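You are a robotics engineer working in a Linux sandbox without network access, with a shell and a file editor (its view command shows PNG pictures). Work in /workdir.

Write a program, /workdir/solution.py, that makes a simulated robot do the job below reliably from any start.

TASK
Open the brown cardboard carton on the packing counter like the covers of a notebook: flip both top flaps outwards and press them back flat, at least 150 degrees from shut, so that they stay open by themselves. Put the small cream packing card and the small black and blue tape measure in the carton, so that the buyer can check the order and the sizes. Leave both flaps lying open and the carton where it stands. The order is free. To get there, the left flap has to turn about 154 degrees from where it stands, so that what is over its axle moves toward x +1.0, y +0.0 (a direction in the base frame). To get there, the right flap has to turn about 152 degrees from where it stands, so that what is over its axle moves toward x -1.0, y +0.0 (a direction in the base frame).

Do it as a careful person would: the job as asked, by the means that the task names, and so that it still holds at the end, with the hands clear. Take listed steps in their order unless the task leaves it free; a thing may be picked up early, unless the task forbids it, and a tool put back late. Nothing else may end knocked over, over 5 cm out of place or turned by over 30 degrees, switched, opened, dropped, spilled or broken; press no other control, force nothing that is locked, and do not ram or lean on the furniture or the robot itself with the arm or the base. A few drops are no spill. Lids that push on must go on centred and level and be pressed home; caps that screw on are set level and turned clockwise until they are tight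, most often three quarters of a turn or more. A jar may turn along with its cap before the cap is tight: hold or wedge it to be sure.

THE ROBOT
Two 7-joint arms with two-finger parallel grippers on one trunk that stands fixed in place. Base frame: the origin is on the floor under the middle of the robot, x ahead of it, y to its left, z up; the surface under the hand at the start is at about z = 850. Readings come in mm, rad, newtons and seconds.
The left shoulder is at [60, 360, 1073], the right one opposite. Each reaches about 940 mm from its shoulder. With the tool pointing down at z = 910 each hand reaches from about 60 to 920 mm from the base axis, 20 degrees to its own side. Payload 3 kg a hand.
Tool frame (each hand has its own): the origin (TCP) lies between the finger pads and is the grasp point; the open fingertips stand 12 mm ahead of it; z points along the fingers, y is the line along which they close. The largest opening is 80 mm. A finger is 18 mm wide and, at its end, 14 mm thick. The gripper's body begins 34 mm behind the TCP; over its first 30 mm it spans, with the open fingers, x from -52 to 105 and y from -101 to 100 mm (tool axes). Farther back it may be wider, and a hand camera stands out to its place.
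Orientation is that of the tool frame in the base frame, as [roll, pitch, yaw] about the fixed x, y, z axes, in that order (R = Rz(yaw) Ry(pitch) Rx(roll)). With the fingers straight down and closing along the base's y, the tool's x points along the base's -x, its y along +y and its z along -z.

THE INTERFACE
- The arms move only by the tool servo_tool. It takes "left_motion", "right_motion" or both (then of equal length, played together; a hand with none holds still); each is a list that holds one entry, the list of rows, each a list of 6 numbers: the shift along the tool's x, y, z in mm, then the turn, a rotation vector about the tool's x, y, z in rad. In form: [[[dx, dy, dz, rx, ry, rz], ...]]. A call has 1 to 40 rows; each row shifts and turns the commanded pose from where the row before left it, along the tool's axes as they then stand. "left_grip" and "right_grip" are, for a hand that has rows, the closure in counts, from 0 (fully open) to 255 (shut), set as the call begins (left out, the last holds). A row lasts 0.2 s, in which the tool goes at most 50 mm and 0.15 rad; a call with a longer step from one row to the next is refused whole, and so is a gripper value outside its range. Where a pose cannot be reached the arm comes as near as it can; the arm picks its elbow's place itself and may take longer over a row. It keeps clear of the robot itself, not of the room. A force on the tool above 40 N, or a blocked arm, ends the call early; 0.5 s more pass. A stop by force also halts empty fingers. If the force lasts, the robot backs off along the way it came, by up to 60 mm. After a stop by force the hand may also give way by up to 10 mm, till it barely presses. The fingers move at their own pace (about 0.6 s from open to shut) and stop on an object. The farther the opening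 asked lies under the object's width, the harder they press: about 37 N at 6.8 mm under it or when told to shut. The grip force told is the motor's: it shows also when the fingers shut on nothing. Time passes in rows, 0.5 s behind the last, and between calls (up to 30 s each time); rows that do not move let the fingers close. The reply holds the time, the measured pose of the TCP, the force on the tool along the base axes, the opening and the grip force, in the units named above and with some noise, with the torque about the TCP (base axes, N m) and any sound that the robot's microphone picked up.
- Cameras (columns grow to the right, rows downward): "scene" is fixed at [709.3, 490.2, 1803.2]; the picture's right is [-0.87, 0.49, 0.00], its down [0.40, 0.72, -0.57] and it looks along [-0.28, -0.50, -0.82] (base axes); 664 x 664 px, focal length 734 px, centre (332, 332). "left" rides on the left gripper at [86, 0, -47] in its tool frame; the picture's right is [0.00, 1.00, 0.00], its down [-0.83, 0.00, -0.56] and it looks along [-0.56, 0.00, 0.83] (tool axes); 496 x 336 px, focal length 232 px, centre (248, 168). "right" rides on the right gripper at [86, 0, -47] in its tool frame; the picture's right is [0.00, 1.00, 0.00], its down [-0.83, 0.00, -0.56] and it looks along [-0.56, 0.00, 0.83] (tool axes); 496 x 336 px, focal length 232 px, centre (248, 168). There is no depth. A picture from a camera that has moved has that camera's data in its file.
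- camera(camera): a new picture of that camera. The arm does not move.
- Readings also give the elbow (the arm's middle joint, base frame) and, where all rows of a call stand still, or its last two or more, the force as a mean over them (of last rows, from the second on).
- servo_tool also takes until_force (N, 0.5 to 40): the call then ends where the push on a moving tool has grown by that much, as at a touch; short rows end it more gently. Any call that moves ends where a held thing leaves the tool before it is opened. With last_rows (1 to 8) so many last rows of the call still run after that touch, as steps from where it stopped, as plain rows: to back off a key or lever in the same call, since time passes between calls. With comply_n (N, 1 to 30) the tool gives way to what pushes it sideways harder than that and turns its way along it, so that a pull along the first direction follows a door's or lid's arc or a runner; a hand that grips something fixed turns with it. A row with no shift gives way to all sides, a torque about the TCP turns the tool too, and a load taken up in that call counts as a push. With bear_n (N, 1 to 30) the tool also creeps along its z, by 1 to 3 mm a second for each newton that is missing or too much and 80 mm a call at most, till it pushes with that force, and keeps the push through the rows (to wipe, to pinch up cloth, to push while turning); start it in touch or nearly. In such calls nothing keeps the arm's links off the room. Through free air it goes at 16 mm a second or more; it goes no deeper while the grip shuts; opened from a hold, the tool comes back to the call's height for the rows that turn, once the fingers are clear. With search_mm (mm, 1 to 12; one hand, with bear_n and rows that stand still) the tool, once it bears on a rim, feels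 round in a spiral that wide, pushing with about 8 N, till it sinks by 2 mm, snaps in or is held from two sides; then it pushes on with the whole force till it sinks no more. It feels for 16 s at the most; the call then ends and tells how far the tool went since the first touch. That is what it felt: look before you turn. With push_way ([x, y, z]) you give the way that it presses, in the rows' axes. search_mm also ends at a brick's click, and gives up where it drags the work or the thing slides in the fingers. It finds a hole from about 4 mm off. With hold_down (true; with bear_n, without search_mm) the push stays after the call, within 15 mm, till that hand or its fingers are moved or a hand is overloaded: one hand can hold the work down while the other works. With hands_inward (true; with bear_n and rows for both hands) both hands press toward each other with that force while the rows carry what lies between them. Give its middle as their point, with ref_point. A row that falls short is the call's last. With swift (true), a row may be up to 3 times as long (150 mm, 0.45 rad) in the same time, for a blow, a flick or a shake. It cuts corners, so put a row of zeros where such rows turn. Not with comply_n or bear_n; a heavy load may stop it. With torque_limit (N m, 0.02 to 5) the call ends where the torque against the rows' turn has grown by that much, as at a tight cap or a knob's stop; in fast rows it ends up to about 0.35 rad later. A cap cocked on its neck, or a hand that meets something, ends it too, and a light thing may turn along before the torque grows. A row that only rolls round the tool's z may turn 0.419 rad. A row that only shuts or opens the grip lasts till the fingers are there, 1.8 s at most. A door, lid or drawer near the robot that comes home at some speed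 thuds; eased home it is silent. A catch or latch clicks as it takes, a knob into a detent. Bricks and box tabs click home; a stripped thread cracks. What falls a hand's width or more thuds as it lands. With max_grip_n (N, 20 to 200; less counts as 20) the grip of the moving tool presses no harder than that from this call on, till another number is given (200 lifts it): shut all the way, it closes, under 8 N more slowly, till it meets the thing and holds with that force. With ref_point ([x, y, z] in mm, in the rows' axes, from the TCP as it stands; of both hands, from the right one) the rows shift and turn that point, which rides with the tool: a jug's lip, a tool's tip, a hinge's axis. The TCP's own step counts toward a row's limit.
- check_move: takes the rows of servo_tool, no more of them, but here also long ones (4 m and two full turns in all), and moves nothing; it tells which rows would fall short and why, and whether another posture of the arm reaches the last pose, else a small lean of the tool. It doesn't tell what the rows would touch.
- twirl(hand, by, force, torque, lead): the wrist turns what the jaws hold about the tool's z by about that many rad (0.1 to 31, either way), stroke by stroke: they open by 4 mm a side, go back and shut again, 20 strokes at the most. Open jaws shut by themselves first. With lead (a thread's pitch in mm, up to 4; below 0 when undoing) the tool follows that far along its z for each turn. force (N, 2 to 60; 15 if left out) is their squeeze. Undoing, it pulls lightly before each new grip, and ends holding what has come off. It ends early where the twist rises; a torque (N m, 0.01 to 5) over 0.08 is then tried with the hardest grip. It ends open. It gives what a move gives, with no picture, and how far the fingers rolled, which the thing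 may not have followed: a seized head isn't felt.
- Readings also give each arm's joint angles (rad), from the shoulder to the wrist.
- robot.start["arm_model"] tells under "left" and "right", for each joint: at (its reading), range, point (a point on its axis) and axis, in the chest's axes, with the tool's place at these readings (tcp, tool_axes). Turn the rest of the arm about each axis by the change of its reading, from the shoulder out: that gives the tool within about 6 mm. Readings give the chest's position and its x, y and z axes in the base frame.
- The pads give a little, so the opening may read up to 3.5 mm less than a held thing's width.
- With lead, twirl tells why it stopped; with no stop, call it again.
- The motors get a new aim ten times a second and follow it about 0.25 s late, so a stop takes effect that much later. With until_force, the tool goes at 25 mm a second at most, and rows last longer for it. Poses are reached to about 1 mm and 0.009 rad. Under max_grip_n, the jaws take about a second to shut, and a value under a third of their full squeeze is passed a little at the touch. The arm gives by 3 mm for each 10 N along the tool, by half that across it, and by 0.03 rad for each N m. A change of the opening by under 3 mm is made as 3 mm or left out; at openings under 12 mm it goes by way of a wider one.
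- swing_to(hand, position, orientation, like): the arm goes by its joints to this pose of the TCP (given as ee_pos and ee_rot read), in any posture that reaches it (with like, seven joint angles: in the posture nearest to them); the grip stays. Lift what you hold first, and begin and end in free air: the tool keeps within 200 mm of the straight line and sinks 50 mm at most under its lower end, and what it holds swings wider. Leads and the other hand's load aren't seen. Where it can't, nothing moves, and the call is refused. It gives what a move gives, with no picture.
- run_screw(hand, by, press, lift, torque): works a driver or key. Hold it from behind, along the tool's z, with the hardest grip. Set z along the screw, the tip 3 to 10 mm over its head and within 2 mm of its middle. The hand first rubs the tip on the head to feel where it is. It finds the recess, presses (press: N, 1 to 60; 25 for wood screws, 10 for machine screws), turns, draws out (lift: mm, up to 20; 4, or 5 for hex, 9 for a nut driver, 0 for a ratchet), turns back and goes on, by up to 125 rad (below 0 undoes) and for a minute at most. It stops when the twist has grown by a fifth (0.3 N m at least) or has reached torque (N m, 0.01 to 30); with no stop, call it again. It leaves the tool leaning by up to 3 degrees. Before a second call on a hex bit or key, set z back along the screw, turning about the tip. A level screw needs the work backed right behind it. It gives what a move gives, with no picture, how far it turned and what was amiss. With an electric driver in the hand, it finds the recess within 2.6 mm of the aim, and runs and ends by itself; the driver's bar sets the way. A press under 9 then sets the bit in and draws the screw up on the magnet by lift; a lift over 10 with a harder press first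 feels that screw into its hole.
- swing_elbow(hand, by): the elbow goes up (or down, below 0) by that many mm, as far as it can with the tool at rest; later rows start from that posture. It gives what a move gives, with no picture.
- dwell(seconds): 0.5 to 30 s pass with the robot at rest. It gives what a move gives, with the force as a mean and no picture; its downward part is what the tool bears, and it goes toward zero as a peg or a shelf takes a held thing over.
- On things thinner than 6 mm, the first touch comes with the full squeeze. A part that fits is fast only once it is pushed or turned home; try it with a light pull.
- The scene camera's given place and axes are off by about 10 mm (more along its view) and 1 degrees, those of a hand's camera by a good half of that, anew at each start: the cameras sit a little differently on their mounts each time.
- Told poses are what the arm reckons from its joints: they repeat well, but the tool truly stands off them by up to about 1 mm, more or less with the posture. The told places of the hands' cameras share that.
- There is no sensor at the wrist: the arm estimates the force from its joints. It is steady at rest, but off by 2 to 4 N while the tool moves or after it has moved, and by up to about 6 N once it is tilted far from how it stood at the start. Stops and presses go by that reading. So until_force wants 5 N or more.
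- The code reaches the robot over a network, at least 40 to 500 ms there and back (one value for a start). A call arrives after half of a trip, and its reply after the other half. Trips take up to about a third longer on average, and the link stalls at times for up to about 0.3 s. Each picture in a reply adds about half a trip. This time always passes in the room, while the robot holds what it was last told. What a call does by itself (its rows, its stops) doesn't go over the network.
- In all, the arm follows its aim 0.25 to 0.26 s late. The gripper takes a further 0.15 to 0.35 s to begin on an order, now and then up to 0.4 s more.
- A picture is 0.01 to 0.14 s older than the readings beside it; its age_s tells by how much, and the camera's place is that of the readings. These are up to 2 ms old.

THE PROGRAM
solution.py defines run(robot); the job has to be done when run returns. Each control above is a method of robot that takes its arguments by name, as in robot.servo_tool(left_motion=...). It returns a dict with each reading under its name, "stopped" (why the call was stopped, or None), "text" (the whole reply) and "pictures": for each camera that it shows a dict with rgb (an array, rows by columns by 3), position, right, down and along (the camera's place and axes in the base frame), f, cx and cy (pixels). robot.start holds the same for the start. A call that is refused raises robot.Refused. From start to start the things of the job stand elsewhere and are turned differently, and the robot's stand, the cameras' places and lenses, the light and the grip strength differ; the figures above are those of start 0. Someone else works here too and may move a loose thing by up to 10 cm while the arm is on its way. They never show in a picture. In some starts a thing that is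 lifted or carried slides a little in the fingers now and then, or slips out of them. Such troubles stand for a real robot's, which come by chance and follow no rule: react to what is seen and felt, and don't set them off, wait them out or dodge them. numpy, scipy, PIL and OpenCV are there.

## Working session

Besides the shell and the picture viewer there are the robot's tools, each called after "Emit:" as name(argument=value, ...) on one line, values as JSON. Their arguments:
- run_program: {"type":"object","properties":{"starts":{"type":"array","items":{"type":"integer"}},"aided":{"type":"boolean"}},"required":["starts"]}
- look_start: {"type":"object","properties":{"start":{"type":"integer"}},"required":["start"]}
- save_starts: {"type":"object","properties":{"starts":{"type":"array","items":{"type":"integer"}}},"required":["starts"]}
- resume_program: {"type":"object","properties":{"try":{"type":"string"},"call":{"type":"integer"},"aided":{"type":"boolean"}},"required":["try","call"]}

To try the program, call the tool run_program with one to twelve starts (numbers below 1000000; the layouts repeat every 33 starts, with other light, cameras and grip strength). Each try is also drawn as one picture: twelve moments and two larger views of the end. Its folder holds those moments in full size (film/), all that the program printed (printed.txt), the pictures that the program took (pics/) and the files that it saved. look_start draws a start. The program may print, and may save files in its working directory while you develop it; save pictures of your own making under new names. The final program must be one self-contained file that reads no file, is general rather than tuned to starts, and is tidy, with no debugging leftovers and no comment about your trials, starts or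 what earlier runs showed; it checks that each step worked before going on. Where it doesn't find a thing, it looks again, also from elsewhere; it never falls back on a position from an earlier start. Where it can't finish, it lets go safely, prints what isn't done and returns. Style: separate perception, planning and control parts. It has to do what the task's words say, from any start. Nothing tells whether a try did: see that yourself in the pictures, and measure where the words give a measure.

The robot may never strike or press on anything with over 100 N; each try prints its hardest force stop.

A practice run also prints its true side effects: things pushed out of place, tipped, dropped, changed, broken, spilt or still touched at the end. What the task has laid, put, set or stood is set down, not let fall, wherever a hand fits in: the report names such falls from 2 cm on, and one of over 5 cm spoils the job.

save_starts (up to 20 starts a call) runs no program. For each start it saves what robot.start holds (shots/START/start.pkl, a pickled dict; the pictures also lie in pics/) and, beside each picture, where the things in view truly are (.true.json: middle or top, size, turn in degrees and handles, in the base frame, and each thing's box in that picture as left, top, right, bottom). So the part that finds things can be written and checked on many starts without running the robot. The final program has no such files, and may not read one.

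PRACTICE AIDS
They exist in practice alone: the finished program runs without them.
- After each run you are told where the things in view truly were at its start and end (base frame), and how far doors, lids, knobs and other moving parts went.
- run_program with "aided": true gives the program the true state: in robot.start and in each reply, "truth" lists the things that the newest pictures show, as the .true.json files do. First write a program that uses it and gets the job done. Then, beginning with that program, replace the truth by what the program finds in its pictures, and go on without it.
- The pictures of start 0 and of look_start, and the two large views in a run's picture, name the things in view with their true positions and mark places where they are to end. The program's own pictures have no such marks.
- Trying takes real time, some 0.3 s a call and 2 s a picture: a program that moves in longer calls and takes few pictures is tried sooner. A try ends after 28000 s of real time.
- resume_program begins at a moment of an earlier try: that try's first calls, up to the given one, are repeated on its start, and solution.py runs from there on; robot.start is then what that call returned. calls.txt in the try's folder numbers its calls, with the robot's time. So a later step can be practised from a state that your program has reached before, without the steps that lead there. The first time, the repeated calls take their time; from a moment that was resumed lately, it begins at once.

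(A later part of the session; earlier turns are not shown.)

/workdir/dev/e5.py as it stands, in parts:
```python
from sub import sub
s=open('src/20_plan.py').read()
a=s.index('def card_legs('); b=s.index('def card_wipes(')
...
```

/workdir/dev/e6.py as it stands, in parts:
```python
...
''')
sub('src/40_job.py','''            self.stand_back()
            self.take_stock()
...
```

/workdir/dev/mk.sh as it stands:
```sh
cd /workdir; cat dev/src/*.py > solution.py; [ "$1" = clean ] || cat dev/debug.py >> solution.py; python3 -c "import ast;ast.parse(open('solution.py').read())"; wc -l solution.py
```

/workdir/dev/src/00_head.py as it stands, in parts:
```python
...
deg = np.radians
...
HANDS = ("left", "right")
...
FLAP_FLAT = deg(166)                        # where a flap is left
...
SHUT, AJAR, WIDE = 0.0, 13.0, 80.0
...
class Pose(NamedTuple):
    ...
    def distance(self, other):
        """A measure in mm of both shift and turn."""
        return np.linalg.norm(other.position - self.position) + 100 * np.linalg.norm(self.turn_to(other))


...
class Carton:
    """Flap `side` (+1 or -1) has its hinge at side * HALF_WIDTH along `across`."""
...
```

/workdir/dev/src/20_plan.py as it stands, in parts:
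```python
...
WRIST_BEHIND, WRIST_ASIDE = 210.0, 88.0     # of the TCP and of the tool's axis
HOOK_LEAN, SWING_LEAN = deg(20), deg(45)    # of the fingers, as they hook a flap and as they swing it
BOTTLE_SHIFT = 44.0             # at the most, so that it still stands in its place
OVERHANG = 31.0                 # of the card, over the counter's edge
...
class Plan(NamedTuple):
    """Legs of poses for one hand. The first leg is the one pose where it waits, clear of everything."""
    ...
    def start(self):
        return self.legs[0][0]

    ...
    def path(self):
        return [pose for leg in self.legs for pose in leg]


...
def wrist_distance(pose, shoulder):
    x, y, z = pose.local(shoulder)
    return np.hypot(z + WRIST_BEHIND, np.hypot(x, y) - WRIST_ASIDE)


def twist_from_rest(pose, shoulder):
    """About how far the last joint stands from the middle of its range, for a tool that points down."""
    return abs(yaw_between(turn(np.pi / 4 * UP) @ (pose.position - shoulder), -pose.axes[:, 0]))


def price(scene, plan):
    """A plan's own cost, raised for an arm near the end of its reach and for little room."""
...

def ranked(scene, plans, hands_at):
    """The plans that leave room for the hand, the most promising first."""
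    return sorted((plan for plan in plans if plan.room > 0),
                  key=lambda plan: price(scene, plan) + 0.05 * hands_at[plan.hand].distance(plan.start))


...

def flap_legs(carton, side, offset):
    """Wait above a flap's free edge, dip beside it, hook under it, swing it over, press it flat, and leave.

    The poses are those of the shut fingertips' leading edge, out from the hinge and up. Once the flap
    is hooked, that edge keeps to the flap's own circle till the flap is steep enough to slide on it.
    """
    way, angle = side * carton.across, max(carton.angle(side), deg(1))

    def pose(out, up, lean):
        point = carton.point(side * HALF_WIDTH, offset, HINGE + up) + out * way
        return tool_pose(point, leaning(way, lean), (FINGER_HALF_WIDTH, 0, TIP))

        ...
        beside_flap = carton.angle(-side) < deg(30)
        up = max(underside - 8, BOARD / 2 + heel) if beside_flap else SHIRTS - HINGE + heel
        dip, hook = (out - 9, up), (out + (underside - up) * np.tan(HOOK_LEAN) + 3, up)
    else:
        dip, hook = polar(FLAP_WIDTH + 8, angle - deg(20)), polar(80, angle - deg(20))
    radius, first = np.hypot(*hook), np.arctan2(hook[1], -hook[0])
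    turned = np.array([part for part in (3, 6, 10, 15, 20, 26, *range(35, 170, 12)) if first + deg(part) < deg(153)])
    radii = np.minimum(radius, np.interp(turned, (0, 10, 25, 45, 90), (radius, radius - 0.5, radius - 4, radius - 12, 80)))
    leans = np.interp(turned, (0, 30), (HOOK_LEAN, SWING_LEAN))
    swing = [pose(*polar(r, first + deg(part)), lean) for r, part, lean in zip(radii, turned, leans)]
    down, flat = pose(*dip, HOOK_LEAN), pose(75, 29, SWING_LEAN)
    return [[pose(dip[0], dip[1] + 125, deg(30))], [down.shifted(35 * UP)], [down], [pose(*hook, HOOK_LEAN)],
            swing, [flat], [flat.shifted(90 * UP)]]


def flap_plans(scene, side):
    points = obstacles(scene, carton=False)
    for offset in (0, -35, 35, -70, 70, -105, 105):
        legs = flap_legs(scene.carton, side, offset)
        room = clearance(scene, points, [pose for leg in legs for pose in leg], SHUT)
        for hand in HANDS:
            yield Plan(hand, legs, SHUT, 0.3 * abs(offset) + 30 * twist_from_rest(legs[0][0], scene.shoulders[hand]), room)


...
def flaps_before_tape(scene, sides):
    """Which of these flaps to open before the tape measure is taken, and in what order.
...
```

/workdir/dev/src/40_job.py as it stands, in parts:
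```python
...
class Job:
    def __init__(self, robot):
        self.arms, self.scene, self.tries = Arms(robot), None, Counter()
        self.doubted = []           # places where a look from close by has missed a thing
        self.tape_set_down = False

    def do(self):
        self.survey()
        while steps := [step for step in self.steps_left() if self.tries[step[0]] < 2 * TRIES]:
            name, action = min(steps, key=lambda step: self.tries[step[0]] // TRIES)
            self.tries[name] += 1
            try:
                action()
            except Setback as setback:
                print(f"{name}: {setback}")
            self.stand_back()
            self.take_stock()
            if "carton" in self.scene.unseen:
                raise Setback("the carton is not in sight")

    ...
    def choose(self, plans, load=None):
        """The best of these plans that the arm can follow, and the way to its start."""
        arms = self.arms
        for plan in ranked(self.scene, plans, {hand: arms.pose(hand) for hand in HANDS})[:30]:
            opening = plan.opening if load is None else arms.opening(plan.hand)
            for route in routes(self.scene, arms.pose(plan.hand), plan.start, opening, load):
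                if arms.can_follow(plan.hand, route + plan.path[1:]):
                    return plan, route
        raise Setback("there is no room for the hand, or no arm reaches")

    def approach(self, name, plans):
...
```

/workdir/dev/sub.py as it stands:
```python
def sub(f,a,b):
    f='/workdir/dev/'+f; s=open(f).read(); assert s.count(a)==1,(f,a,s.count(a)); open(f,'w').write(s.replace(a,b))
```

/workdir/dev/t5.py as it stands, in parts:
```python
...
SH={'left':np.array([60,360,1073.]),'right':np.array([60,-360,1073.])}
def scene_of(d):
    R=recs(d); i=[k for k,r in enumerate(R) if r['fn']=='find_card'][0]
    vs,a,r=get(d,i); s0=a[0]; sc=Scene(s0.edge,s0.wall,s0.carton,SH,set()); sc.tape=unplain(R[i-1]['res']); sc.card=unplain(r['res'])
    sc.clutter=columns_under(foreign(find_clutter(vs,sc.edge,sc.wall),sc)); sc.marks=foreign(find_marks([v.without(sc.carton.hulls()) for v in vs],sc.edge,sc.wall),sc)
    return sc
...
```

```bash
cd /workdir/dev; cat > t35.py <<'E'
exec(open('/workdir/dev/t5.py').read())
for name,(x,y,yaw) in {10:(677,-34,-2),19:(699,109,13),27:(659,-43,-8),14:(650,38,11),30:(635,-122,-8),23:(700,40,-62),25:(708,-38,74)}.items():
    c=Carton(x,y,deg(yaw),FLAP_FLAT,0.2)
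    for hand,off in (('right',-105),('right',-35),('left',105),('left',35)):
        legs=flap_legs(c,-1,off)
        print(name,hand,off,[round(max(wrist_distance(p,SH[hand]) for p in leg)) for leg in legs],[round(wrist_distance(p,SH[hand])) for p in legs[4]][:10])
E
python3 t35.py
```

```text
10 right -105 [721, 663, 657, 636, 712, 567, 589] [647, 657, 669, 683, 696, 709, 712, 701, 689, 675]
10 right -35 [744, 688, 682, 662, 735, 594, 614] [672, 682, 694, 707, 719, 732, 735, 724, 712, 698]
10 left 105 [751, 694, 688, 668, 743, 599, 620] [678, 688, 701, 714, 727, 740, 743, 732, 720, 706]
10 left 35 [775, 720, 715, 695, 767, 627, 647] [705, 714, 726, 740, 752, 764, 767, 756, 744, 731]
19 right -105 [826, 769, 764, 743, 821, 672, 692] [754, 764, 777, 791, 804, 818, 821, 809, 797, 782]
19 right -35 [844, 789, 784, 763, 839, 693, 711] [773, 783, 796, 810, 822, 836, 839, 827, 815, 800]
19 left 105 [699, 641, 635, 615, 689, 547, 569] [625, 635, 647, 661, 673, 686, 689, 677, 666, 652]
19 left 35 [726, 671, 665, 646, 715, 579, 599] [655, 664, 676, 689, 701, 713, 715, 704, 693, 680]
27 right -105 [687, 629, 623, 604, 676, 535, 558] [613, 623, 635, 648, 661, 673, 676, 665, 653, 640]
27 right -35 [715, 660, 654, 636, 704, 569, 590] [645, 654, 665, 678, 689, 701, 704, 693, 682, 669]
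27 left 105 [753, 695, 689, 668, 746, 598, 620] [679, 689, 702, 716, 729, 743, 746, 734, 722, 708]
27 left 35 [773, 716, 711, 690, 765, 621, 641] [701, 710, 723, 736, 749, 762, 765, 754, 742, 728]
14 right -105 [751, 691, 686, 665, 744, 594, 616] [675, 685, 698, 713, 726, 740, 744, 732, 719, 705]
14 right -35 [767, 710, 704, 683, 760, 613, 634] [694, 704, 716, 730, 743, 757, 760, 748, 736, 722]
14 left 105 [672, 615, 609, 590, 660, 523, 545] [599, 609, 620, 633, 645, 657, 660, 649, 638, 625]
14 left 35 [703, 650, 644, 625, 691, 561, 581] [634, 643, 654, 666, 677, 689, 691, 680, 670, 657]
30 right -105 [650, 589, 582, 562, 639, 492, 518] [572, 582, 595, 609, 622, 635, 639, 627, 616, 602]
30 right -35 [672, 613, 607, 587, 660, 519, 542] [597, 607, 619, 632, 645, 657, 660, 649, 638, 624]
30 left 105 [765, 709, 703, 683, 757, 614, 634] [693, 703, 715, 728, 741, 754, 757, 745, 733, 720]
30 left 35 [790, 736, 731, 712, 782, 644, 663] [721, 731, 742, 755, 767, 780, 782, 771, 759, 746]
23 right -105 [590, 570, 565, 564, 568, 567, 580] [564, 565, 566, 567, 567, 568, 568, 568, 568, 568]
23 right -35 [657, 639, 634, 634, 637, 636, 648] [634, 634, 635, 636, 636, 637, 637, 637, 637, 637]
23 left 105 [821, 773, 768, 751, 812, 689, 705] [760, 768, 778, 789, 799, 810, 812, 801, 791, 779]
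23 left 35 [784, 733, 728, 710, 775, 646, 663] [719, 727, 738, 750, 761, 772, 775, 764, 753, 740]
25 right -105 [825, 783, 779, 764, 814, 710, 725] [771, 778, 786, 795, 804, 812, 814, 805, 796, 786]
25 right -35 [779, 734, 729, 713, 767, 657, 673] [721, 728, 737, 747, 756, 765, 767, 757, 748, 737]
25 left 105 [570, 559, 554, 558, 584, 586, 596] [557, 555, 553, 551, 550, 548, 548, 552, 556, 560]
25 left 35 [637, 627, 623, 627, 650, 651, 661] [625, 624, 622, 620, 619, 617, 617, 621, 624, 628]
```

```bash
cd /workdir/dev; cp -r src old/src_046; cat > e1.py <<'E'
from sub import sub
p='src/20_plan.py'
sub(p,"HOOK_LEAN, SWING_LEAN = deg(20), deg(45)    # of the fingers, as they hook a flap and as they swing it\n",
"HOOK_LEAN, FLAT_LEAN = deg(20), deg(45)     # of the fingers, as they hook a flap and as they press it flat\nSWING_LEANS = deg([45, 34])                 # as they swing it; the lesser one spares the arm's reach\n")
sub(p,"def flap_legs(carton, side, offset):","def flap_legs(carton, side, offset, swing_lean):")
sub(p,"    leans = np.interp(turned, (0, 30), (HOOK_LEAN, SWING_LEAN))\n","    leans = np.minimum(np.interp(turned, (0, 30), (HOOK_LEAN, FLAT_LEAN)), np.interp(turned, (70, 110), (swing_lean, FLAT_LEAN)))\n")
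sub(p,"pose(75, 29, SWING_LEAN)","pose(75, 29, FLAT_LEAN)")
sub(p,"dip[1] + 125, deg(30))","dip[1] + 125, swing_lean - deg(15))")
sub(p,'''    for offset in (0, -35, 35, -70, 70, -105, 105):
        legs = flap_legs(scene.carton, side, offset)
''','''    for offset, lean in itertools.product((0, -35, 35, -70, 70, -105, 105, -135, 135), SWING_LEANS):
        legs = flap_legs(scene.carton, side, offset, lean)
''')
sub(p,'''            yield Plan(hand, legs, SHUT, 0.3 * abs(offset) + 30 * twist_from_rest(legs[0][0], scene.shoulders[hand]), room)
''','''            cost = 0.3 * abs(offset) + max(0, abs(offset) - 105) + 130 * (FLAT_LEAN - lean)
            yield Plan(hand, legs, SHUT, cost + 30 * twist_from_rest(legs[0][0], scene.shoulders[hand]), room)
''')
sub(p,'''def ranked(scene, plans, hands_at):
    """The plans that leave room for the hand, the most promising first."""
    return sorted((plan for plan in plans if plan.room > 0),
                  key=lambda plan: price(scene, plan) + 0.05 * hands_at[plan.hand].distance(plan.start))
''','''def ranked(scene, plans, hands_at, failed):
    """The plans that leave room for the hand, the most promising first; one that has failed is less so."""
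    def rank(plan):
        failures = sum(plan.hand == other.hand and plan.start.distance(other.start) < 12 for other in failed)
        return price(scene, plan) + 0.05 * hands_at[plan.hand].distance(plan.start) + 40 * failures

    return sorted((plan for plan in plans if plan.room > 0), key=rank)
''')
p='src/40_job.py'
sub(p,'''        self.tape_set_down = False
''','''        self.chosen, self.failed = [], []   # plans: the newest of this step, and those that ended in a setback
        self.tape_set_down = False
''')
sub(p,'''            self.tries[name] += 1
            try:
                action()
            except Setback as setback:
                print(f"{name}: {setback}")
''','''            self.tries[name] += 1
            self.chosen = []
            try:
                action()
            except Setback as setback:
                print(f"{name}: {setback}")
                self.failed += self.chosen
''')
sub(p,"{hand: arms.pose(hand) for hand in HANDS})[:30]:","{hand: arms.pose(hand) for hand in HANDS}, self.failed)[:30]:")
sub(p,'''route + plan.path[1:]):
                    return plan, route
''','''route + plan.path[1:]):
                    self.chosen = [plan]
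                    return plan, route
''')
E
python3 e1.py; cat > t35.py <<'E'
exec(open('/workdir/dev/t5.py').read())
for name,(x,y,yaw) in {10:(677,-34,-2),19:(699,109,13),27:(659,-43,-8),14:(650,38,11),'x':(715,0,0)}.items():
    c=Carton(x,y,deg(yaw),FLAP_FLAT,0.2)
    for hand,off in (('right',-135),('right',-105),('right',-35),('left',105),('left',35)):
      for lean in SWING_LEANS:
        legs=flap_legs(c,-1,off,lean)
        print(name,hand,off,round(np.degrees(lean)),[round(max(wrist_distance(p,SH[hand]) for p in leg)) for leg in legs],[round(wrist_distance(p,SH[hand])) for p in legs[4]])
E
python3 t35.py; cd ..; sh dev/mk.sh
```

```text
10 right -135 45 [713, 654, 648, 627, 704, 557, 580] [637, 648, 660, 675, 688, 701, 704, 693, 681, 667, 652, 636, 620, 604, 589, 575, 563]
10 right -135 34 [674, 654, 648, 627, 678, 557, 580] [637, 648, 660, 675, 678, 675, 668, 657, 646, 633, 629, 624, 618, 604, 589, 575, 563]
10 right -105 45 [721, 663, 657, 636, 712, 567, 589] [647, 657, 669, 683, 696, 709, 712, 701, 689, 675, 660, 644, 629, 613, 598, 584, 573]
10 right -105 34 [683, 663, 657, 636, 687, 567, 589] [647, 657, 669, 683, 687, 684, 677, 666, 655, 642, 638, 632, 626, 613, 598, 584, 573]
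10 right -35 45 [744, 688, 682, 662, 735, 594, 614] [672, 682, 694, 707, 719, 732, 735, 724, 712, 698, 684, 669, 653, 638, 623, 610, 599]
10 right -35 34 [707, 688, 682, 662, 711, 594, 614] [672, 682, 694, 707, 711, 708, 701, 690, 679, 667, 663, 657, 651, 638, 623, 610, 599]
10 left 105 45 [751, 694, 688, 668, 743, 599, 620] [678, 688, 701, 714, 727, 740, 743, 732, 720, 706, 691, 675, 660, 644, 629, 616, 604]
10 left 105 34 [713, 694, 688, 668, 718, 599, 620] [678, 688, 701, 714, 718, 715, 708, 697, 686, 673, 669, 663, 657, 644, 629, 616, 604]
10 left 35 45 [775, 720, 715, 695, 767, 627, 647] [705, 714, 726, 740, 752, 764, 767, 756, 744, 731, 716, 701, 686, 670, 656, 643, 633]
10 left 35 34 [738, 720, 715, 695, 743, 627, 647] [705, 714, 726, 740, 743, 740, 733, 722, 711, 699, 695, 690, 683, 670, 656, 643, 633]
19 right -135 45 [820, 763, 757, 736, 815, 665, 685] [747, 757, 770, 785, 798, 812, 815, 803, 790, 776, 760, 744, 728, 712, 696, 682, 671]
19 right -135 34 [779, 763, 757, 736, 788, 665, 685] [747, 757, 770, 785, 788, 785, 777, 766, 753, 740, 736, 731, 725, 712, 696, 682, 671]
19 right -105 45 [826, 769, 764, 743, 821, 672, 692] [754, 764, 777, 791, 804, 818, 821, 809, 797, 782, 767, 751, 734, 718, 703, 689, 678]
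19 right -105 34 [786, 769, 764, 743, 795, 672, 692] [754, 764, 777, 791, 795, 791, 784, 772, 760, 747, 743, 738, 732, 718, 703, 689, 678]
19 right -35 45 [844, 789, 784, 763, 839, 693, 711] [773, 783, 796, 810, 822, 836, 839, 827, 815, 800, 785, 769, 754, 738, 723, 710, 698]
19 right -35 34 [805, 789, 784, 763, 813, 693, 711] [773, 783, 796, 810, 813, 810, 802, 791, 779, 766, 762, 757, 751, 738, 723, 710, 698]
19 left 105 45 [699, 641, 635, 615, 689, 547, 569] [625, 635, 647, 661, 673, 686, 689, 677, 666, 652, 638, 623, 607, 592, 577, 564, 553]
19 left 105 34 [662, 641, 635, 615, 664, 547, 569] [625, 635, 647, 661, 664, 661, 655, 644, 633, 621, 617, 611, 605, 592, 577, 564, 553]
19 left 35 45 [726, 671, 665, 646, 715, 579, 599] [655, 664, 676, 689, 701, 713, 715, 704, 693, 680, 666, 651, 636, 622, 608, 595, 584]
19 left 35 34 [690, 671, 665, 646, 692, 579, 599] [655, 664, 676, 689, 692, 689, 683, 673, 662, 650, 646, 641, 634, 622, 608, 595, 584]
27 right -135 45 [677, 618, 612, 592, 666, 523, 546] [602, 611, 624, 637, 650, 663, 666, 655, 643, 630, 615, 600, 584, 569, 554, 540, 529]
27 right -135 34 [639, 618, 612, 592, 641, 523, 546] [602, 611, 624, 637, 641, 638, 632, 621, 610, 598, 594, 588, 582, 569, 554, 540, 529]
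27 right -105 45 [687, 629, 623, 604, 676, 535, 558] [613, 623, 635, 648, 661, 673, 676, 665, 653, 640, 626, 611, 595, 580, 565, 552, 541]
27 right -105 34 [651, 629, 623, 604, 652, 535, 558] [613, 623, 635, 648, 652, 649, 643, 632, 621, 610, 605, 600, 593, 580, 565, 552, 541]
27 right -35 45 [715, 660, 654, 636, 704, 569, 590] [645, 654, 665, 678, 689, 701, 704, 693, 682, 669, 655, 641, 626, 611, 597, 585, 574]
27 right -35 34 [680, 660, 654, 636, 681, 569, 590] [645, 654, 665, 678, 681, 678, 672, 662, 652, 640, 636, 630, 624, 611, 597, 585, 574]
27 left 105 45 [753, 695, 689, 668, 746, 598, 620] [679, 689, 702, 716, 729, 743, 746, 734, 722, 708, 693, 677, 661, 645, 629, 615, 604]
27 left 105 34 [714, 695, 689, 668, 720, 598, 620] [679, 689, 702, 716, 720, 717, 709, 698, 686, 674, 669, 664, 658, 645, 629, 615, 604]
27 left 35 45 [773, 716, 711, 690, 765, 621, 641] [701, 710, 723, 736, 749, 762, 765, 754, 742, 728, 713, 697, 682, 666, 651, 638, 627]
27 left 35 34 [734, 716, 711, 690, 740, 621, 641] [701, 710, 723, 736, 740, 737, 730, 719, 707, 695, 691, 685, 679, 666, 651, 638, 627]
14 right -135 45 [745, 685, 679, 658, 738, 587, 610] [669, 679, 693, 707, 721, 735, 738, 726, 714, 700, 684, 668, 651, 635, 619, 605, 593]
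14 right -135 34 [704, 685, 679, 658, 711, 587, 610] [669, 679, 693, 707, 711, 708, 701, 689, 677, 664, 660, 655, 649, 635, 619, 605, 593]
14 right -105 45 [751, 691, 686, 665, 744, 594, 616] [675, 685, 698, 713, 726, 740, 744, 732, 719, 705, 690, 674, 657, 641, 626, 612, 600]
14 right -105 34 [710, 691, 686, 665, 717, 594, 616] [675, 685, 698, 713, 717, 714, 706, 695, 683, 670, 666, 661, 655, 641, 626, 612, 600]
14 right -35 45 [767, 710, 704, 683, 760, 613, 634] [694, 704, 716, 730, 743, 757, 760, 748, 736, 722, 707, 691, 675, 659, 644, 630, 619]
14 right -35 34 [728, 710, 704, 683, 734, 613, 634] [694, 704, 716, 730, 734, 731, 724, 712, 701, 688, 684, 679, 673, 659, 644, 630, 619]
14 left 105 45 [672, 615, 609, 590, 660, 523, 545] [599, 609, 620, 633, 645, 657, 660, 649, 638, 625, 611, 596, 581, 566, 552, 539, 529]
14 left 105 34 [637, 615, 609, 590, 636, 523, 545] [599, 609, 620, 633, 636, 634, 628, 617, 607, 596, 591, 586, 579, 566, 552, 539, 529]
14 left 35 45 [703, 650, 644, 625, 691, 561, 581] [634, 643, 654, 666, 677, 689, 691, 680, 670, 657, 644, 630, 615, 601, 588, 576, 566]
14 left 35 34 [670, 650, 644, 625, 669, 561, 581] [634, 643, 654, 666, 669, 667, 661, 651, 641, 630, 626, 620, 614, 601, 588, 576, 566]
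x right -135 45 [762, 704, 699, 678, 755, 607, 629] [688, 698, 711, 725, 738, 752, 755, 743, 731, 717, 702, 686, 670, 654, 639, 625, 613]
x right -135 34 [723, 704, 699, 678, 729, 607, 629] [688, 698, 711, 725, 729, 726, 719, 707, 696, 683, 679, 673, 667, 654, 639, 625, 613]
x right -105 45 [770, 713, 707, 687, 763, 617, 638] [697, 707, 720, 734, 746, 760, 763, 751, 739, 725, 710, 694, 678, 663, 648, 634, 623]
x right -105 34 [731, 713, 707, 687, 737, 617, 638] [697, 707, 720, 734, 737, 734, 727, 716, 704, 692, 687, 682, 676, 663, 648, 634, 623]
x right -35 45 [793, 738, 732, 712, 785, 644, 663] [722, 732, 744, 757, 770, 783, 785, 774, 762, 748, 733, 718, 703, 687, 673, 660, 649]
x right -35 34 [755, 738, 732, 712, 761, 644, 663] [722, 732, 744, 757, 761, 758, 751, 740, 728, 716, 712, 707, 701, 687, 673, 660, 649]
x left 105 45 [770, 713, 707, 687, 763, 617, 638] [697, 707, 720, 734, 746, 760, 763, 751, 739, 725, 710, 694, 678, 663, 648, 634, 623]
x left 105 34 [731, 713, 707, 687, 737, 617, 638] [697, 707, 720, 734, 737, 734, 727, 716, 704, 692, 687, 682, 676, 663, 648, 634, 623]
x left 35 45 [793, 738, 732, 712, 785, 644, 663] [722, 732, 744, 757, 770, 783, 785, 774, 762, 748, 733, 718, 703, 687, 673, 660, 649]
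x left 35 34 [755, 738, 732, 712, 761, 644, 663] [722, 732, 744, 757, 761, 758, 751, 740, 728, 716, 712, 707, 701, 687, 673, 660, 649]
1909 solution.py
```

```bash
cd /workdir/dev; cat > e1.py <<'E'
from sub import sub
p='src/20_plan.py'
sub(p,"SWING_LEANS = deg([45, 34])                 # as they swing it; the lesser one spares the arm's reach","SWING_LEANS = deg([45, 34, 25])             # as they swing it; the lesser ones spare the arm's reach")
E
python3 e1.py; cat > t35.py <<'E'
exec(open('/workdir/dev/t5.py').read())
for d in ('046_start10','046_start27','046_start22'):
    sc=scene_of(d); t=time.time(); ps=list(flap_plans(sc,-1)); print('%.1f'%(time.time()-t)); t=time.time()
    print(flaps_before_tape(sc,[1,-1]),'%.1f'%(time.time()-t))
    for p in sorted(ps,key=lambda p:price(sc,p))[:4]: print('  ',p.hand,p.start.position,p.start.axes[:,2]*100,price(sc,p))
E
python3 t35.py; cd ..; sh dev/mk.sh; cat >> solution.py <<'E'
SWING_LEANS = deg([25])
E
```

```text
0.3
1909 solution.pyTraceback (most recent call last):
  File "/workdir/dev/t35.py", line 4, in <module>
    print(flaps_before_tape(sc,[1,-1]),'%.1f'%(time.time()-t))
          ~~~~~~~~~~~~~~~~~^^^^^^^^^^^
  File "<string>", line 1224, in flaps_before_tape
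  File "<string>", line 1222, in total
  File "<string>", line 1081, in best_price
  File "<string>", line 1204, in tape_picks
  File "<string>", line 1166, in tape_grasps
AttributeError: 'Bottle' object has no attribute 'upright'
```

Emit:
run_program(starts=[10,13,19], aided=true)

```text
start 10: the program ran to its end; ended at 293 s after 181 calls; force stops 0; side effects: none; picture: runs/047_start10/film.png
truly, at the start (base frame, mm): left flap middle [734.0, -36.0, 952.0], turned to 10.8 degrees (shut 0.0, open 170.0); right flap middle [610.0, -32.0, 954.0], turned to 12.9 degrees (shut 0.0, open 170.0); packing card middle [510.0, -420.0, 850.0], turned -90.0 degrees; unsealed red-marked Brivenn t-shirt carton middle [672.0, -34.0, 895.0], turned 178.0 degrees; tape measure middle [471.0, 300.0, 883.0], turned -10.0 degrees; bagged t-shirt middle [670.0, -36.0, 917.0]; bagged t-shirt middle [671.0, -33.0, 892.0]; rubber stamp middle [680.0, -330.0, 889.0], turned -90.0 degrees; lid middle [900.0, 100.0, 1060.0], turned -90.0 degrees; bagged t-shirt middle [672.0, -31.0, 867.0]
truly, at the end (base frame, mm): left flap middle [842.0, -40.0, 961.0], turned to 159.2 degrees (shut 0.0, open 170.0); right flap middle [496.0, -28.0, 956.0], turned to 164.8 degrees (shut 0.0, open 170.0); packing card middle [676.0, -199.0, 888.0], turned -2.0 degrees; unsealed red-marked Brivenn t-shirt carton middle [670.0, -34.0, 895.0], turned 178.0 degrees; tape measure middle [616.0, 55.0, 944.0], turned 0.0 degrees; rubber stamp middle [680.0, -330.0, 889.0], turned -90.0 degrees
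truly, parts that move: left flap turns from 0 (shut) to 170 (open) degrees: 10.8 at the start, 10.8 to 167.5 on the way, 159.2 at the end; right flap turns from 0 (shut) to 170 (open) degrees: 12.9 at the start, -0 to 164.8 on the way, 164.8 at the end; cash box key turns from 0 (shut) to 90 (open) degrees: 0 at the start, 0 to 0 on the way, 0 at the end; cash box lid turns from 0 (shut) to 105 (open) degrees: -0 at the start, -0 to -0 on the way, -0 at the end; top packing counter drawer slides from 0 (shut) to 488 (open) mm: 0 at the start, 0 to 0 on the way, 0 at the end
put the tape measure in: it has slipped out of the fingers
Done.

start 13: the program ran to its end; ended at 268 s after 137 calls; force stops 0; side effects: none; picture: runs/047_start13/film.png
truly, at the start (base frame, mm): left flap middle [639.0, 33.0, 952.0], turned to 10.8 degrees (shut 0.0, open 170.0); right flap middle [518.0, 4.0, 954.0], turned to 12.9 degrees (shut 0.0, open 170.0); packing card middle [410.0, -370.0, 850.0], turned -90.0 degrees; unsealed red-marked Brivenn t-shirt carton middle [579.0, 18.0, 895.0], turned -167.0 degrees; tape measure middle [409.0, 377.0, 883.0], turned -135.0 degrees; lid middle [800.0, 150.0, 1060.0], turned -90.0 degrees; rubber stamp middle [580.0, -280.0, 889.0], turned -90.0 degrees; iron plug middle [885.0, 490.0, 1050.0], turned -90.0 degrees; ink pad middle [760.0, -270.0, 858.0], turned -90.0 degrees; water bottle middle [800.0, 150.0, 956.0], turned -90.0 degrees; pen pot middle [810.0, 410.0, 899.0], turned -90.0 degrees; bagged t-shirt middle [578.0, 16.0, 917.0]; tumbler middle [800.0, 270.0, 896.0], turned -90.0 degrees; cash box key middle [656.0, -509.0, 886.0], turned to 0.0 degrees (shut 0.0, open 90.0); cash box lid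 middle [741.0, -510.0, 913.0], turned to -0.0 degrees (shut 0.0, open 105.0); bagged t-shirt middle [578.0, 19.0, 892.0]
truly, at the end (base frame, mm): left flap middle [748.0, 59.0, 952.0], turned to 169.1 degrees (shut 0.0, open 170.0); right flap middle [408.0, -22.0, 957.0], turned to 163.9 degrees (shut 0.0, open 170.0); packing card middle [592.0, -148.0, 888.0], turned 13.0 degrees; unsealed red-marked Brivenn t-shirt carton middle [578.0, 18.0, 895.0], turned -167.0 degrees; tape measure middle [499.0, 108.0, 962.0], turned -168.0 degrees; rubber stamp middle [580.0, -280.0, 889.0], turned -90.0 degrees; lid middle [827.0, 155.0, 1060.0], turned -91.0 degrees
truly, parts that move: left flap turns from 0 (shut) to 170 (open) degrees: 10.8 at the start, 10.8 to 169.1 on the way, 169.1 at the end; right flap turns from 0 (shut) to 170 (open) degrees: 12.9 at the start, -0 to 163.9 on the way, 163.9 at the end; cash box key turns from 0 (shut) to 90 (open) degrees: 0 at the start, 0 to 0 on the way, 0 at the end; cash box lid turns from 0 (shut) to 105 (open) degrees: -0 at the start, -0 to -0 on the way, -0 at the end; top packing counter drawer slides from 0 (shut) to 488 (open) mm: 0 at the start, 0 to 0 on the way, 0 at the end
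Done.

start 19: the program ran to its end; ended at 235 s after 119 calls; force stops 0; side effects: none; picture: runs/047_start19/film.png
truly, at the start (base frame, mm): left flap middle [754.0, 123.0, 952.0], turned to 10.8 degrees (shut 0.0, open 170.0); right flap middle [633.0, 95.0, 954.0], turned to 12.9 degrees (shut 0.0, open 170.0); packing card middle [560.0, -320.0, 850.0], turned -90.0 degrees; unsealed red-marked Brivenn t-shirt carton middle [694.0, 109.0, 895.0], turned -167.0 degrees; tape measure middle [519.0, 441.0, 883.0], turned -16.0 degrees; bagged t-shirt middle [693.0, 107.0, 917.0]; bagged t-shirt middle [693.0, 109.0, 892.0]; bagged t-shirt middle [694.0, 112.0, 867.0]
truly, at the end (base frame, mm): left flap middle [861.0, 149.0, 953.0], turned to 168.3 degrees (shut 0.0, open 170.0); right flap middle [521.0, 67.0, 956.0], turned to 165.1 degrees (shut 0.0, open 170.0); packing card middle [729.0, -54.0, 889.0], turned 13.0 degrees; unsealed red-marked Brivenn t-shirt carton middle [691.0, 108.0, 895.0], turned -166.0 degrees; tape measure middle [610.0, 195.0, 962.0], turned 14.0 degrees
truly, parts that move: left flap turns from 0 (shut) to 170 (open) degrees: 10.8 at the start, 10.8 to 168.3 on the way, 168.3 at the end; right flap turns from 0 (shut) to 170 (open) degrees: 12.9 at the start, 0.6 to 165.1 on the way, 165.1 at the end; top packing counter drawer slides from 0 (shut) to 488 (open) mm: 0 at the start, 0 to 0 on the way, 0 at the end; cash box key turns from 0 (shut) to 90 (open) degrees: 0 at the start, 0 to 0 on the way, 0 at the end; cash box lid turns from 0 (shut) to 105 (open) degrees: -0 at the start, -0 to -0 on the way, -0 at the end
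Done.
```

```bash
cd /workdir; cut -c1-200 runs/047_start10/log.txt | sed -n 1,130p | sed 's/ q \[.*ez [0-9.]*//'
```

```text
    [0] find_carton 12 [672.6 -33.6  -1.7  10.2  13.6] err [0.6 0.4 0.3] true 10.8 12.9 0.9s
    [1] find_bottle 12 [898.3 100.7] true ([900.0, 100.0, 956.0], 0) 0.3s
    [2] find_card 12 [ 510.1 -419.   850.5] -0  err [ 0.1  1.   0.5 -0.1] 0.7s
    [3] find_tape 12 [470.5 299.5 883.5] 171 True err [-0.5 -0.5  0.5  1.4] 8.7s
shift_bottle
    plan left [ 840.4  118.6 1091.5] z [0.83, -0.26, -0.5] cost 3 room 34 open 80 16.9s
      #17  43.4 l 22 [ 840.9  120.  1091.4] F [0.4, 0.6, 0.4] w 79.7 
    [4] find_bottle 1 [900.7 100.1] true ([900.0, 100.0, 956.0], 0) 0.0s
    plan left [ 842.8  118.  1091.5] z [0.83, -0.26, -0.5] cost 3 room 34 open 80 0.4s
      #20  44.8 l 1 [ 842.5  117.6 1091.9] F [0.7, 0.6, 1.0] w 79.7 
      #21  48.4 l 5 [ 900.8  100.3 1056.1] F [0.7, -0.3, -0.1] w 79.7 
    [5] find_bottle 1 [898.9 100.2] true ([900.0, 100.0, 956.0], 0) 0.0s
      #23  50.6 l 3 [ 900.7  100.3 1056.2] F [0.6, -0.6, 0.0] w 30.8 
      #24  54.6 l 17 [ 942.8  100.5 1062.6] F [1.1, 0.0, -4.3] w 30.8 
      #25  56.8 l 7 [ 942.4  100.3 1056.2] F [0.8, -0.2, -1.4] w 30.6 stopped in row 7 (left hand): the force on the tool changed by as much as was ask
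      #26  58.9 l 3 [ 942.6  100.3 1055.8] F [0.9, 0.0, 0.5] w 79.9 
      #27  60.5 l 5 [ 885.3  119.6 1091.2] F [0.9, 1.0, -0.9] w 79.9 
    [6] find_bottle 1 [940.   99.5] true ([939.0, 100.0, 956.0], 0) 0.0s
      #30  66.2 l 22 [ 530.5  263.9 1298.9] F [-0.3, -0.6, 0.4] w 79.9 
      #31  68.2 l 3 [ 530.6  263.9 1298.9] F [-0.4, -0.7, 0.4] w 0.0 
take_stock
    [7] find_carton 2 [671.9 -33.5  -1.7  10.6  14.2] err [-0.1  0.5  0.3] true 10.8 12.9 0.1s
    [8] find_tape 2 [470.2 299.6 883.5] 171 True err [-0.8 -0.4  0.5  1. ] 0.5s
    [9] find_card 2 [ 510.4 -419.1  850.5] -0  err [ 0.4  0.9  0.5 -0.1] 0.1s
    [10] find_bottle 2 [939.4  99.3] true ([939.0, 100.0, 956.0], 0) 0.1s
open_flap 1
    plan right [ 658.4  -33.1 1087.7] z [0.17, -0.01, -0.98] cost 100 room 40 open 0 1.8s
      #35  77.0 r 22 [ 658.3  -32.3 1088. ] F [-1.9, -0.8, -0.6] w 0.0 
    [11] find_carton 1 [674.6 -33.9  -1.6  10.6  14.2] err [2.6 0.1 0.4] true 10.8 12.9 0.1s
    plan right [ 661.1  -33.5 1087.7] z [0.17, -0.0, -0.98] cost 100 room 40 open 0 0.5s
      #38  78.5 r 1 [ 660.4  -34.4 1087.6] F [-1.2, -2.3, -1.1] w 0.0 
      #39  79.7 r 3 [659.9 -33.1 996.2] F [-1.3, -0.5, 0.5] w 0.0 
      #40  82.0 r 8 [659.9 -33.4 959.6] F [-0.3, -0.8, 0.7] w 0.0 
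      #41  83.2 r 3 [673.9 -33.8 960.7] F [-3.2, -1.7, 0.0] w 0.0 
      #42  87.7 r 19 [846.4 -38.6 985.7] F [-3.4, -1.8, 0.2] w 0.0 
      #43  89.1 r 4 [853.8 -38.6 970.9] F [-3.2, -3.3, 0.8] w 0.0 
      #44  90.4 r 3 [ 853.1  -39.1 1062.4] F [-2.6, -3.0, -0.8] w 0.0 
      #46  95.6 r 22 [ 528.4 -330.9 1295.7] F [0.2, -1.1, 0.2] w 0.0 
take_stock
    [12] find_carton 2 [678.  -33.5  -1.6 167.5   2.2] err [0.  0.5 0.4] true 167.5 -0.0 0.1s
    [13] find_tape 2 [470.2 299.6 883.5] 170 True err [-0.8 -0.4  0.5  0.4] 0.4s
    [14] find_card 2 [ 510.7 -419.1  850.5] 0  err [0.7 0.9 0.5 0.4] 0.0s
    [15] find_bottle 2 [952.3  95.6] true ([945.0, 99.0, 958.0], 3) 0.1s
shift_bottle
    plan left [ 894.1  112.9 1091.5] z [0.83, -0.25, -0.5] cost 3 room 25 open 80 0.9s
      #50 103.8 l 22 [ 894.6  114.8 1090.9] F [-0.2, 0.4, 0.5] w 79.9 
    [16] find_bottle 1 [950.2  97.9] true ([945.0, 99.0, 958.0], 3) 0.0s
    plan left [ 892.1  115.  1091.5] z [0.83, -0.24, -0.5] cost 3 room 27 open 80 0.3s
      #53 105.2 l 1 [ 892.2  115.2 1091.7] F [0.0, 0.2, 0.2] w 79.9 
      #54 108.7 l 5 [ 950.1   97.4 1057.2] F [0.3, 0.4, 0.0] w 79.9 
    [17] find_bottle 1 [949.   98.6] true ([945.0, 99.0, 958.0], 3) 0.1s
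      #56 110.9 l 3 [ 950.    97.3 1057.4] F [0.0, 0.4, 0.1] w 30.6 
      #57 112.7 l 6 [ 943.1  100.9 1062.4] F [2.3, -0.5, -4.1] w 30.6 
      #58 114.9 l 6 [ 942.3  101.  1057.3] F [0.7, 0.7, -0.4] w 30.6 stopped in row 6 (left hand): the force on the tool changed by as much as was aske
      #59 116.7 l 3 [ 942.6  101.  1057.4] F [1.0, 0.3, -0.7] w 79.9 
      #60 118.4 l 5 [ 884.3  118.3 1090.7] F [1.4, 0.6, -0.2] w 79.9 
    [18] find_bottle 1 [942.6 104.8] true ([939.0, 105.0, 957.0], 2) 0.0s
      #63 123.9 l 22 [ 530.7  261.8 1299.5] F [0.2, -0.6, 0.7] w 79.9 
      #64 126.2 l 3 [ 530.8  261.8 1299.8] F [0.3, -0.4, 0.8] w 0.0 
take_stock
    [19] find_carton 2 [676.8 -33.4  -1.3 159.7   2.1] err [-0.2  0.6 -0.3] true 159.8 -0.0 0.2s
    [20] find_tape 2 [470.2 299.6 883.5] 171 True err [-0.8 -0.4  0.5  0.9] 0.4s
    [21] find_card 2 [ 509.7 -419.1  850.5] -1  err [-0.3  0.9  0.5 -0.6] 0.0s
    [22] find_bottle 2 [944.  102.9] true ([939.0, 105.0, 957.0], 2) 0.0s
put_tape
    plan left [470.2 299.6 971. ] z [-0.0, 0.0, -1.0] cost 200 room 40 open 54 1.5s
      #68 132.6 l 14 [469.8 299.8 970.9] F [0.6, -0.4, 0.4] w 53.6 
    [23] find_tape 1 [470.8 299.4 883.5] 169 True err [-0.2 -0.6  0.5 -0.5] 0.1s
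    plan left [470.8 299.4 971. ] z [-0.0, 0.0, -1.0] cost 201 room 40 open 54 1.1s
      #71 134.4 l 1 [470.7 299.9 970.7] F [0.5, -0.1, 0.4] w 53.6 
      #72 138.1 l 5 [470.9 298.8 896.5] F [-0.2, -0.4, 0.9] w 53.6 
    [24] find_tape 1 [470.9 305.1 883.5] 1 True err [-0.1  5.1  0.5 10.7] 0.3s
      #74 140.3 l 3 [470.9 298.7 896.6] F [-0.3, -0.8, 1.1] w 31.9 
      #75 142.3 l 6 [470.5 299.5 971. ] F [0.0, -0.8, 0.2] w 0.0 stopped in row 6 (left hand): the held thing left the tool; the commanded pose is now 
  SETBACK it has slipped out of the fingers
      #76 144.4 l 7 [ 470.2  299.3 1050.9] F [0.2, -0.6, -0.9] w 0.0 
      #78 147.2 l 10 [ 532.5  264.1 1298.6] F [0.4, -0.8, 0.7] w 0.0 
take_stock
    [25] find_carton 2 [676.9 -33.5  -1.3 159.7   1.9] err [-0.1  0.5 -0.3] true 159.8 -0.0 0.1s
    [26] find_tape 2 [477.3 337.8 866. ] 283 False err [ 6.3  3.8  0.  81.9] 0.9s
    [27] find_card 2 [ 510.5 -419.   850.5] 0  err [0.5 1.  0.5 0.4] 0.0s
    [28] find_bottle 2 [941.7 104.2] true ([939.0, 105.0, 957.0], 2) 0.0s
open_flap -1
    plan right [ 690.7 -103.8 1070.4] z [-0.17, 0.0, -0.98] cost 102 room 40 open 0 1.1s
      #82 153.3 r 14 [ 690.5 -104.4 1069.9] F [0.7, -0.8, 0.4] w 0.0 
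    [29] find_carton 1 [677.6 -32.2  -1.4 159.7   1.9] err [ 0.6  1.8 -0.4] true 159.8 -0.0 0.1s
    plan right [ 691.3 -102.5 1070.4] z [-0.17, 0.0, -0.98] cost 102 room 40 open 0 0.6s
      #85 154.7 r 1 [ 691.5 -102.6 1071.2] F [0.5, -1.4, 0.6] w 0.0 
      #86 156.1 r 3 [ 693.7 -102.4  978.3] F [1.3, -1.4, -1.2] w 0.0 
      #87 158.2 r 7 [ 692.5 -102.4  943.5] F [1.2, -1.3, 0.2] w 0.0 
      #88 160.2 r 3 [ 678.3 -102.   943.1] F [1.2, -0.6, 1.3] w 0.0 
      #89 164.8 r 20 [501.5 -97.7 979.8] F [2.1, -0.5, 0.8] w 0.0 
      #90 165.9 r 2 [497.5 -98.  972.7] F [1.4, 0.4, 0.1] w 0.0 
      #91 167.2 r 3 [ 498.   -97.2 1062.3] F [1.4, 0.3, -0.3] w 0.0 
      #93 170.8 r 14 [ 532.2 -329.2 1298.7] F [-0.8, -0.7, -0.9] w 0.0 
take_stock
    [30] find_carton 2 [670.1 -33.6  -2.  158.7 164.8] err [ 0.1  0.4 -0. ] true 159.1 164.6 0.1s
    [31] find_tape 2 [479.5 338.5 866. ] 286 False err [ 8.5  4.5  0.  84.8] 1.1s
    [32] find_card 2 [ 510.3 -418.9  850.5] 1  err [0.3 1.1 0.5 0.6] 0.1s
    [33] find_bottle 2 [934.3 104.2] true ([935.0, 105.0, 957.0], 0) 0.1s
put_tape
    plan left [479.5 338.5 942. ] z [-0.0, -0.0, -1.0] cost 123 room 18 open 80 1.6s
      #97 177.2 l 14 [480.4 338.3 941.5] F [-0.3, -0.2, -0.5] w 79.6 
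    [34] find_tape 1 [471.8 334.4 866. ] 19 False err [ 0.8  0.4  0.  -2.1] 0.6s
    plan left [471.8 334.4 942. ] z [-0.0, -0.0, -1.0] cost 83 room 19 open 80 0.9s
      #100 179.2 l 1 [471.6 335.1 942.2] F [0.3, -0.4, -0.3] w 79.6 
      #101 182.9 l 6 [472.6 333.7 867.8] F [0.6, -0.2, 0.1] w 79.6 
    [35] find_tape 1 [471.5 335.5 866. ] 17 False err [ 0.5  1.5  0.  -3.5] 0.1s
      #103 184.7 l 3 [472.5 333.8 867.8] F [0.5, -0.1, 0.1] w 67.1 
      #104 186.5 l 6 [470.6 334.4 941.1] F [0.4, 0.2, -1.8] w 67.1 
    plan left [617.1  54.8 991. ] z [0.0, 0.0, -1.0] cost 77 room 34 open 80 0.5s
      #106 190.8 l 17 [617.1  54.3 992.3] F [0.8, 0.2, -2.6] w 67.1 
      #107 191.8 l 2 [616.6  55.1 966.4] F [1.3, 0.0, -2.3] w 67.1 
      #108 195.1 l 14 [617.3  54.8 947. ] F [0.3, -0.8, -1.8] w 67.1 stopped in row 13 (left hand): the force on the tool changed by as much as was ask
      #109 196.8 l 3 [616.5  55.5 946.8] F [0.5, -0.8, -0.1] w 79.9 
      #110 198.4 l 5 [ 617.8   55.  1015.5] F [0.1, 0.0, -1.5] w 79.9 
      #112 202.0 l 14 [ 528.5  263.6 1297.5] F [-0.1, -0.8, 0.2] w 79.9 
      #113 204.1 l 3 [ 528.6  263.6 1297.4] F [-0.1, -0.8, 0.2] w 0.0 
take_stock
    [36] find_carton 2 [670.2 -33.8  -2.  158.8 165.2] err [0.2 0.2 0. ] true 159.1 164.7 0.2s
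    [37] find_tape 2 [617.6  60.4 945. ] -3 False err [ 1.6  5.4  0.  -3.5] 1.2s
    [38] find_card 2 [ 510.4 -419.2  850.5] 0  err [0.4 0.8 0.5 0.2] 0.1s
    [39] find_bottle 2 [932.6 105.3] true ([935.0, 105.0, 956.0], 0) 0.1s
put_card
    plan right [ 362.7 -511.2  939.4] z [0.63, 0.64, -0.44] cost 34 room 13 open 80 5.2s
    plan right [ 532.6 -419.1  969.4] z [-0.5, -0.0, -0.87] cost 0 room 17 open 80 0.9s
      #118 213.9 r 14 [ 532.4 -418.7  969. ] F [0.3, -0.9, 1.2] w 79.7 
    [40] find_card 1 [ 509.8 -419.5  850.5] -0  err [-0.2  0.5  0.5 -0. ] 0.0s
    plan right [ 532.  -419.5  969.4] z [-0.5, 0.0, -0.87] cost 0 room 18 open 80 0.8s
      #121 215.5 r 1 [ 531.8 -419.6  969. ] F [0.6, -0.7, 2.0] w 79.7 
```

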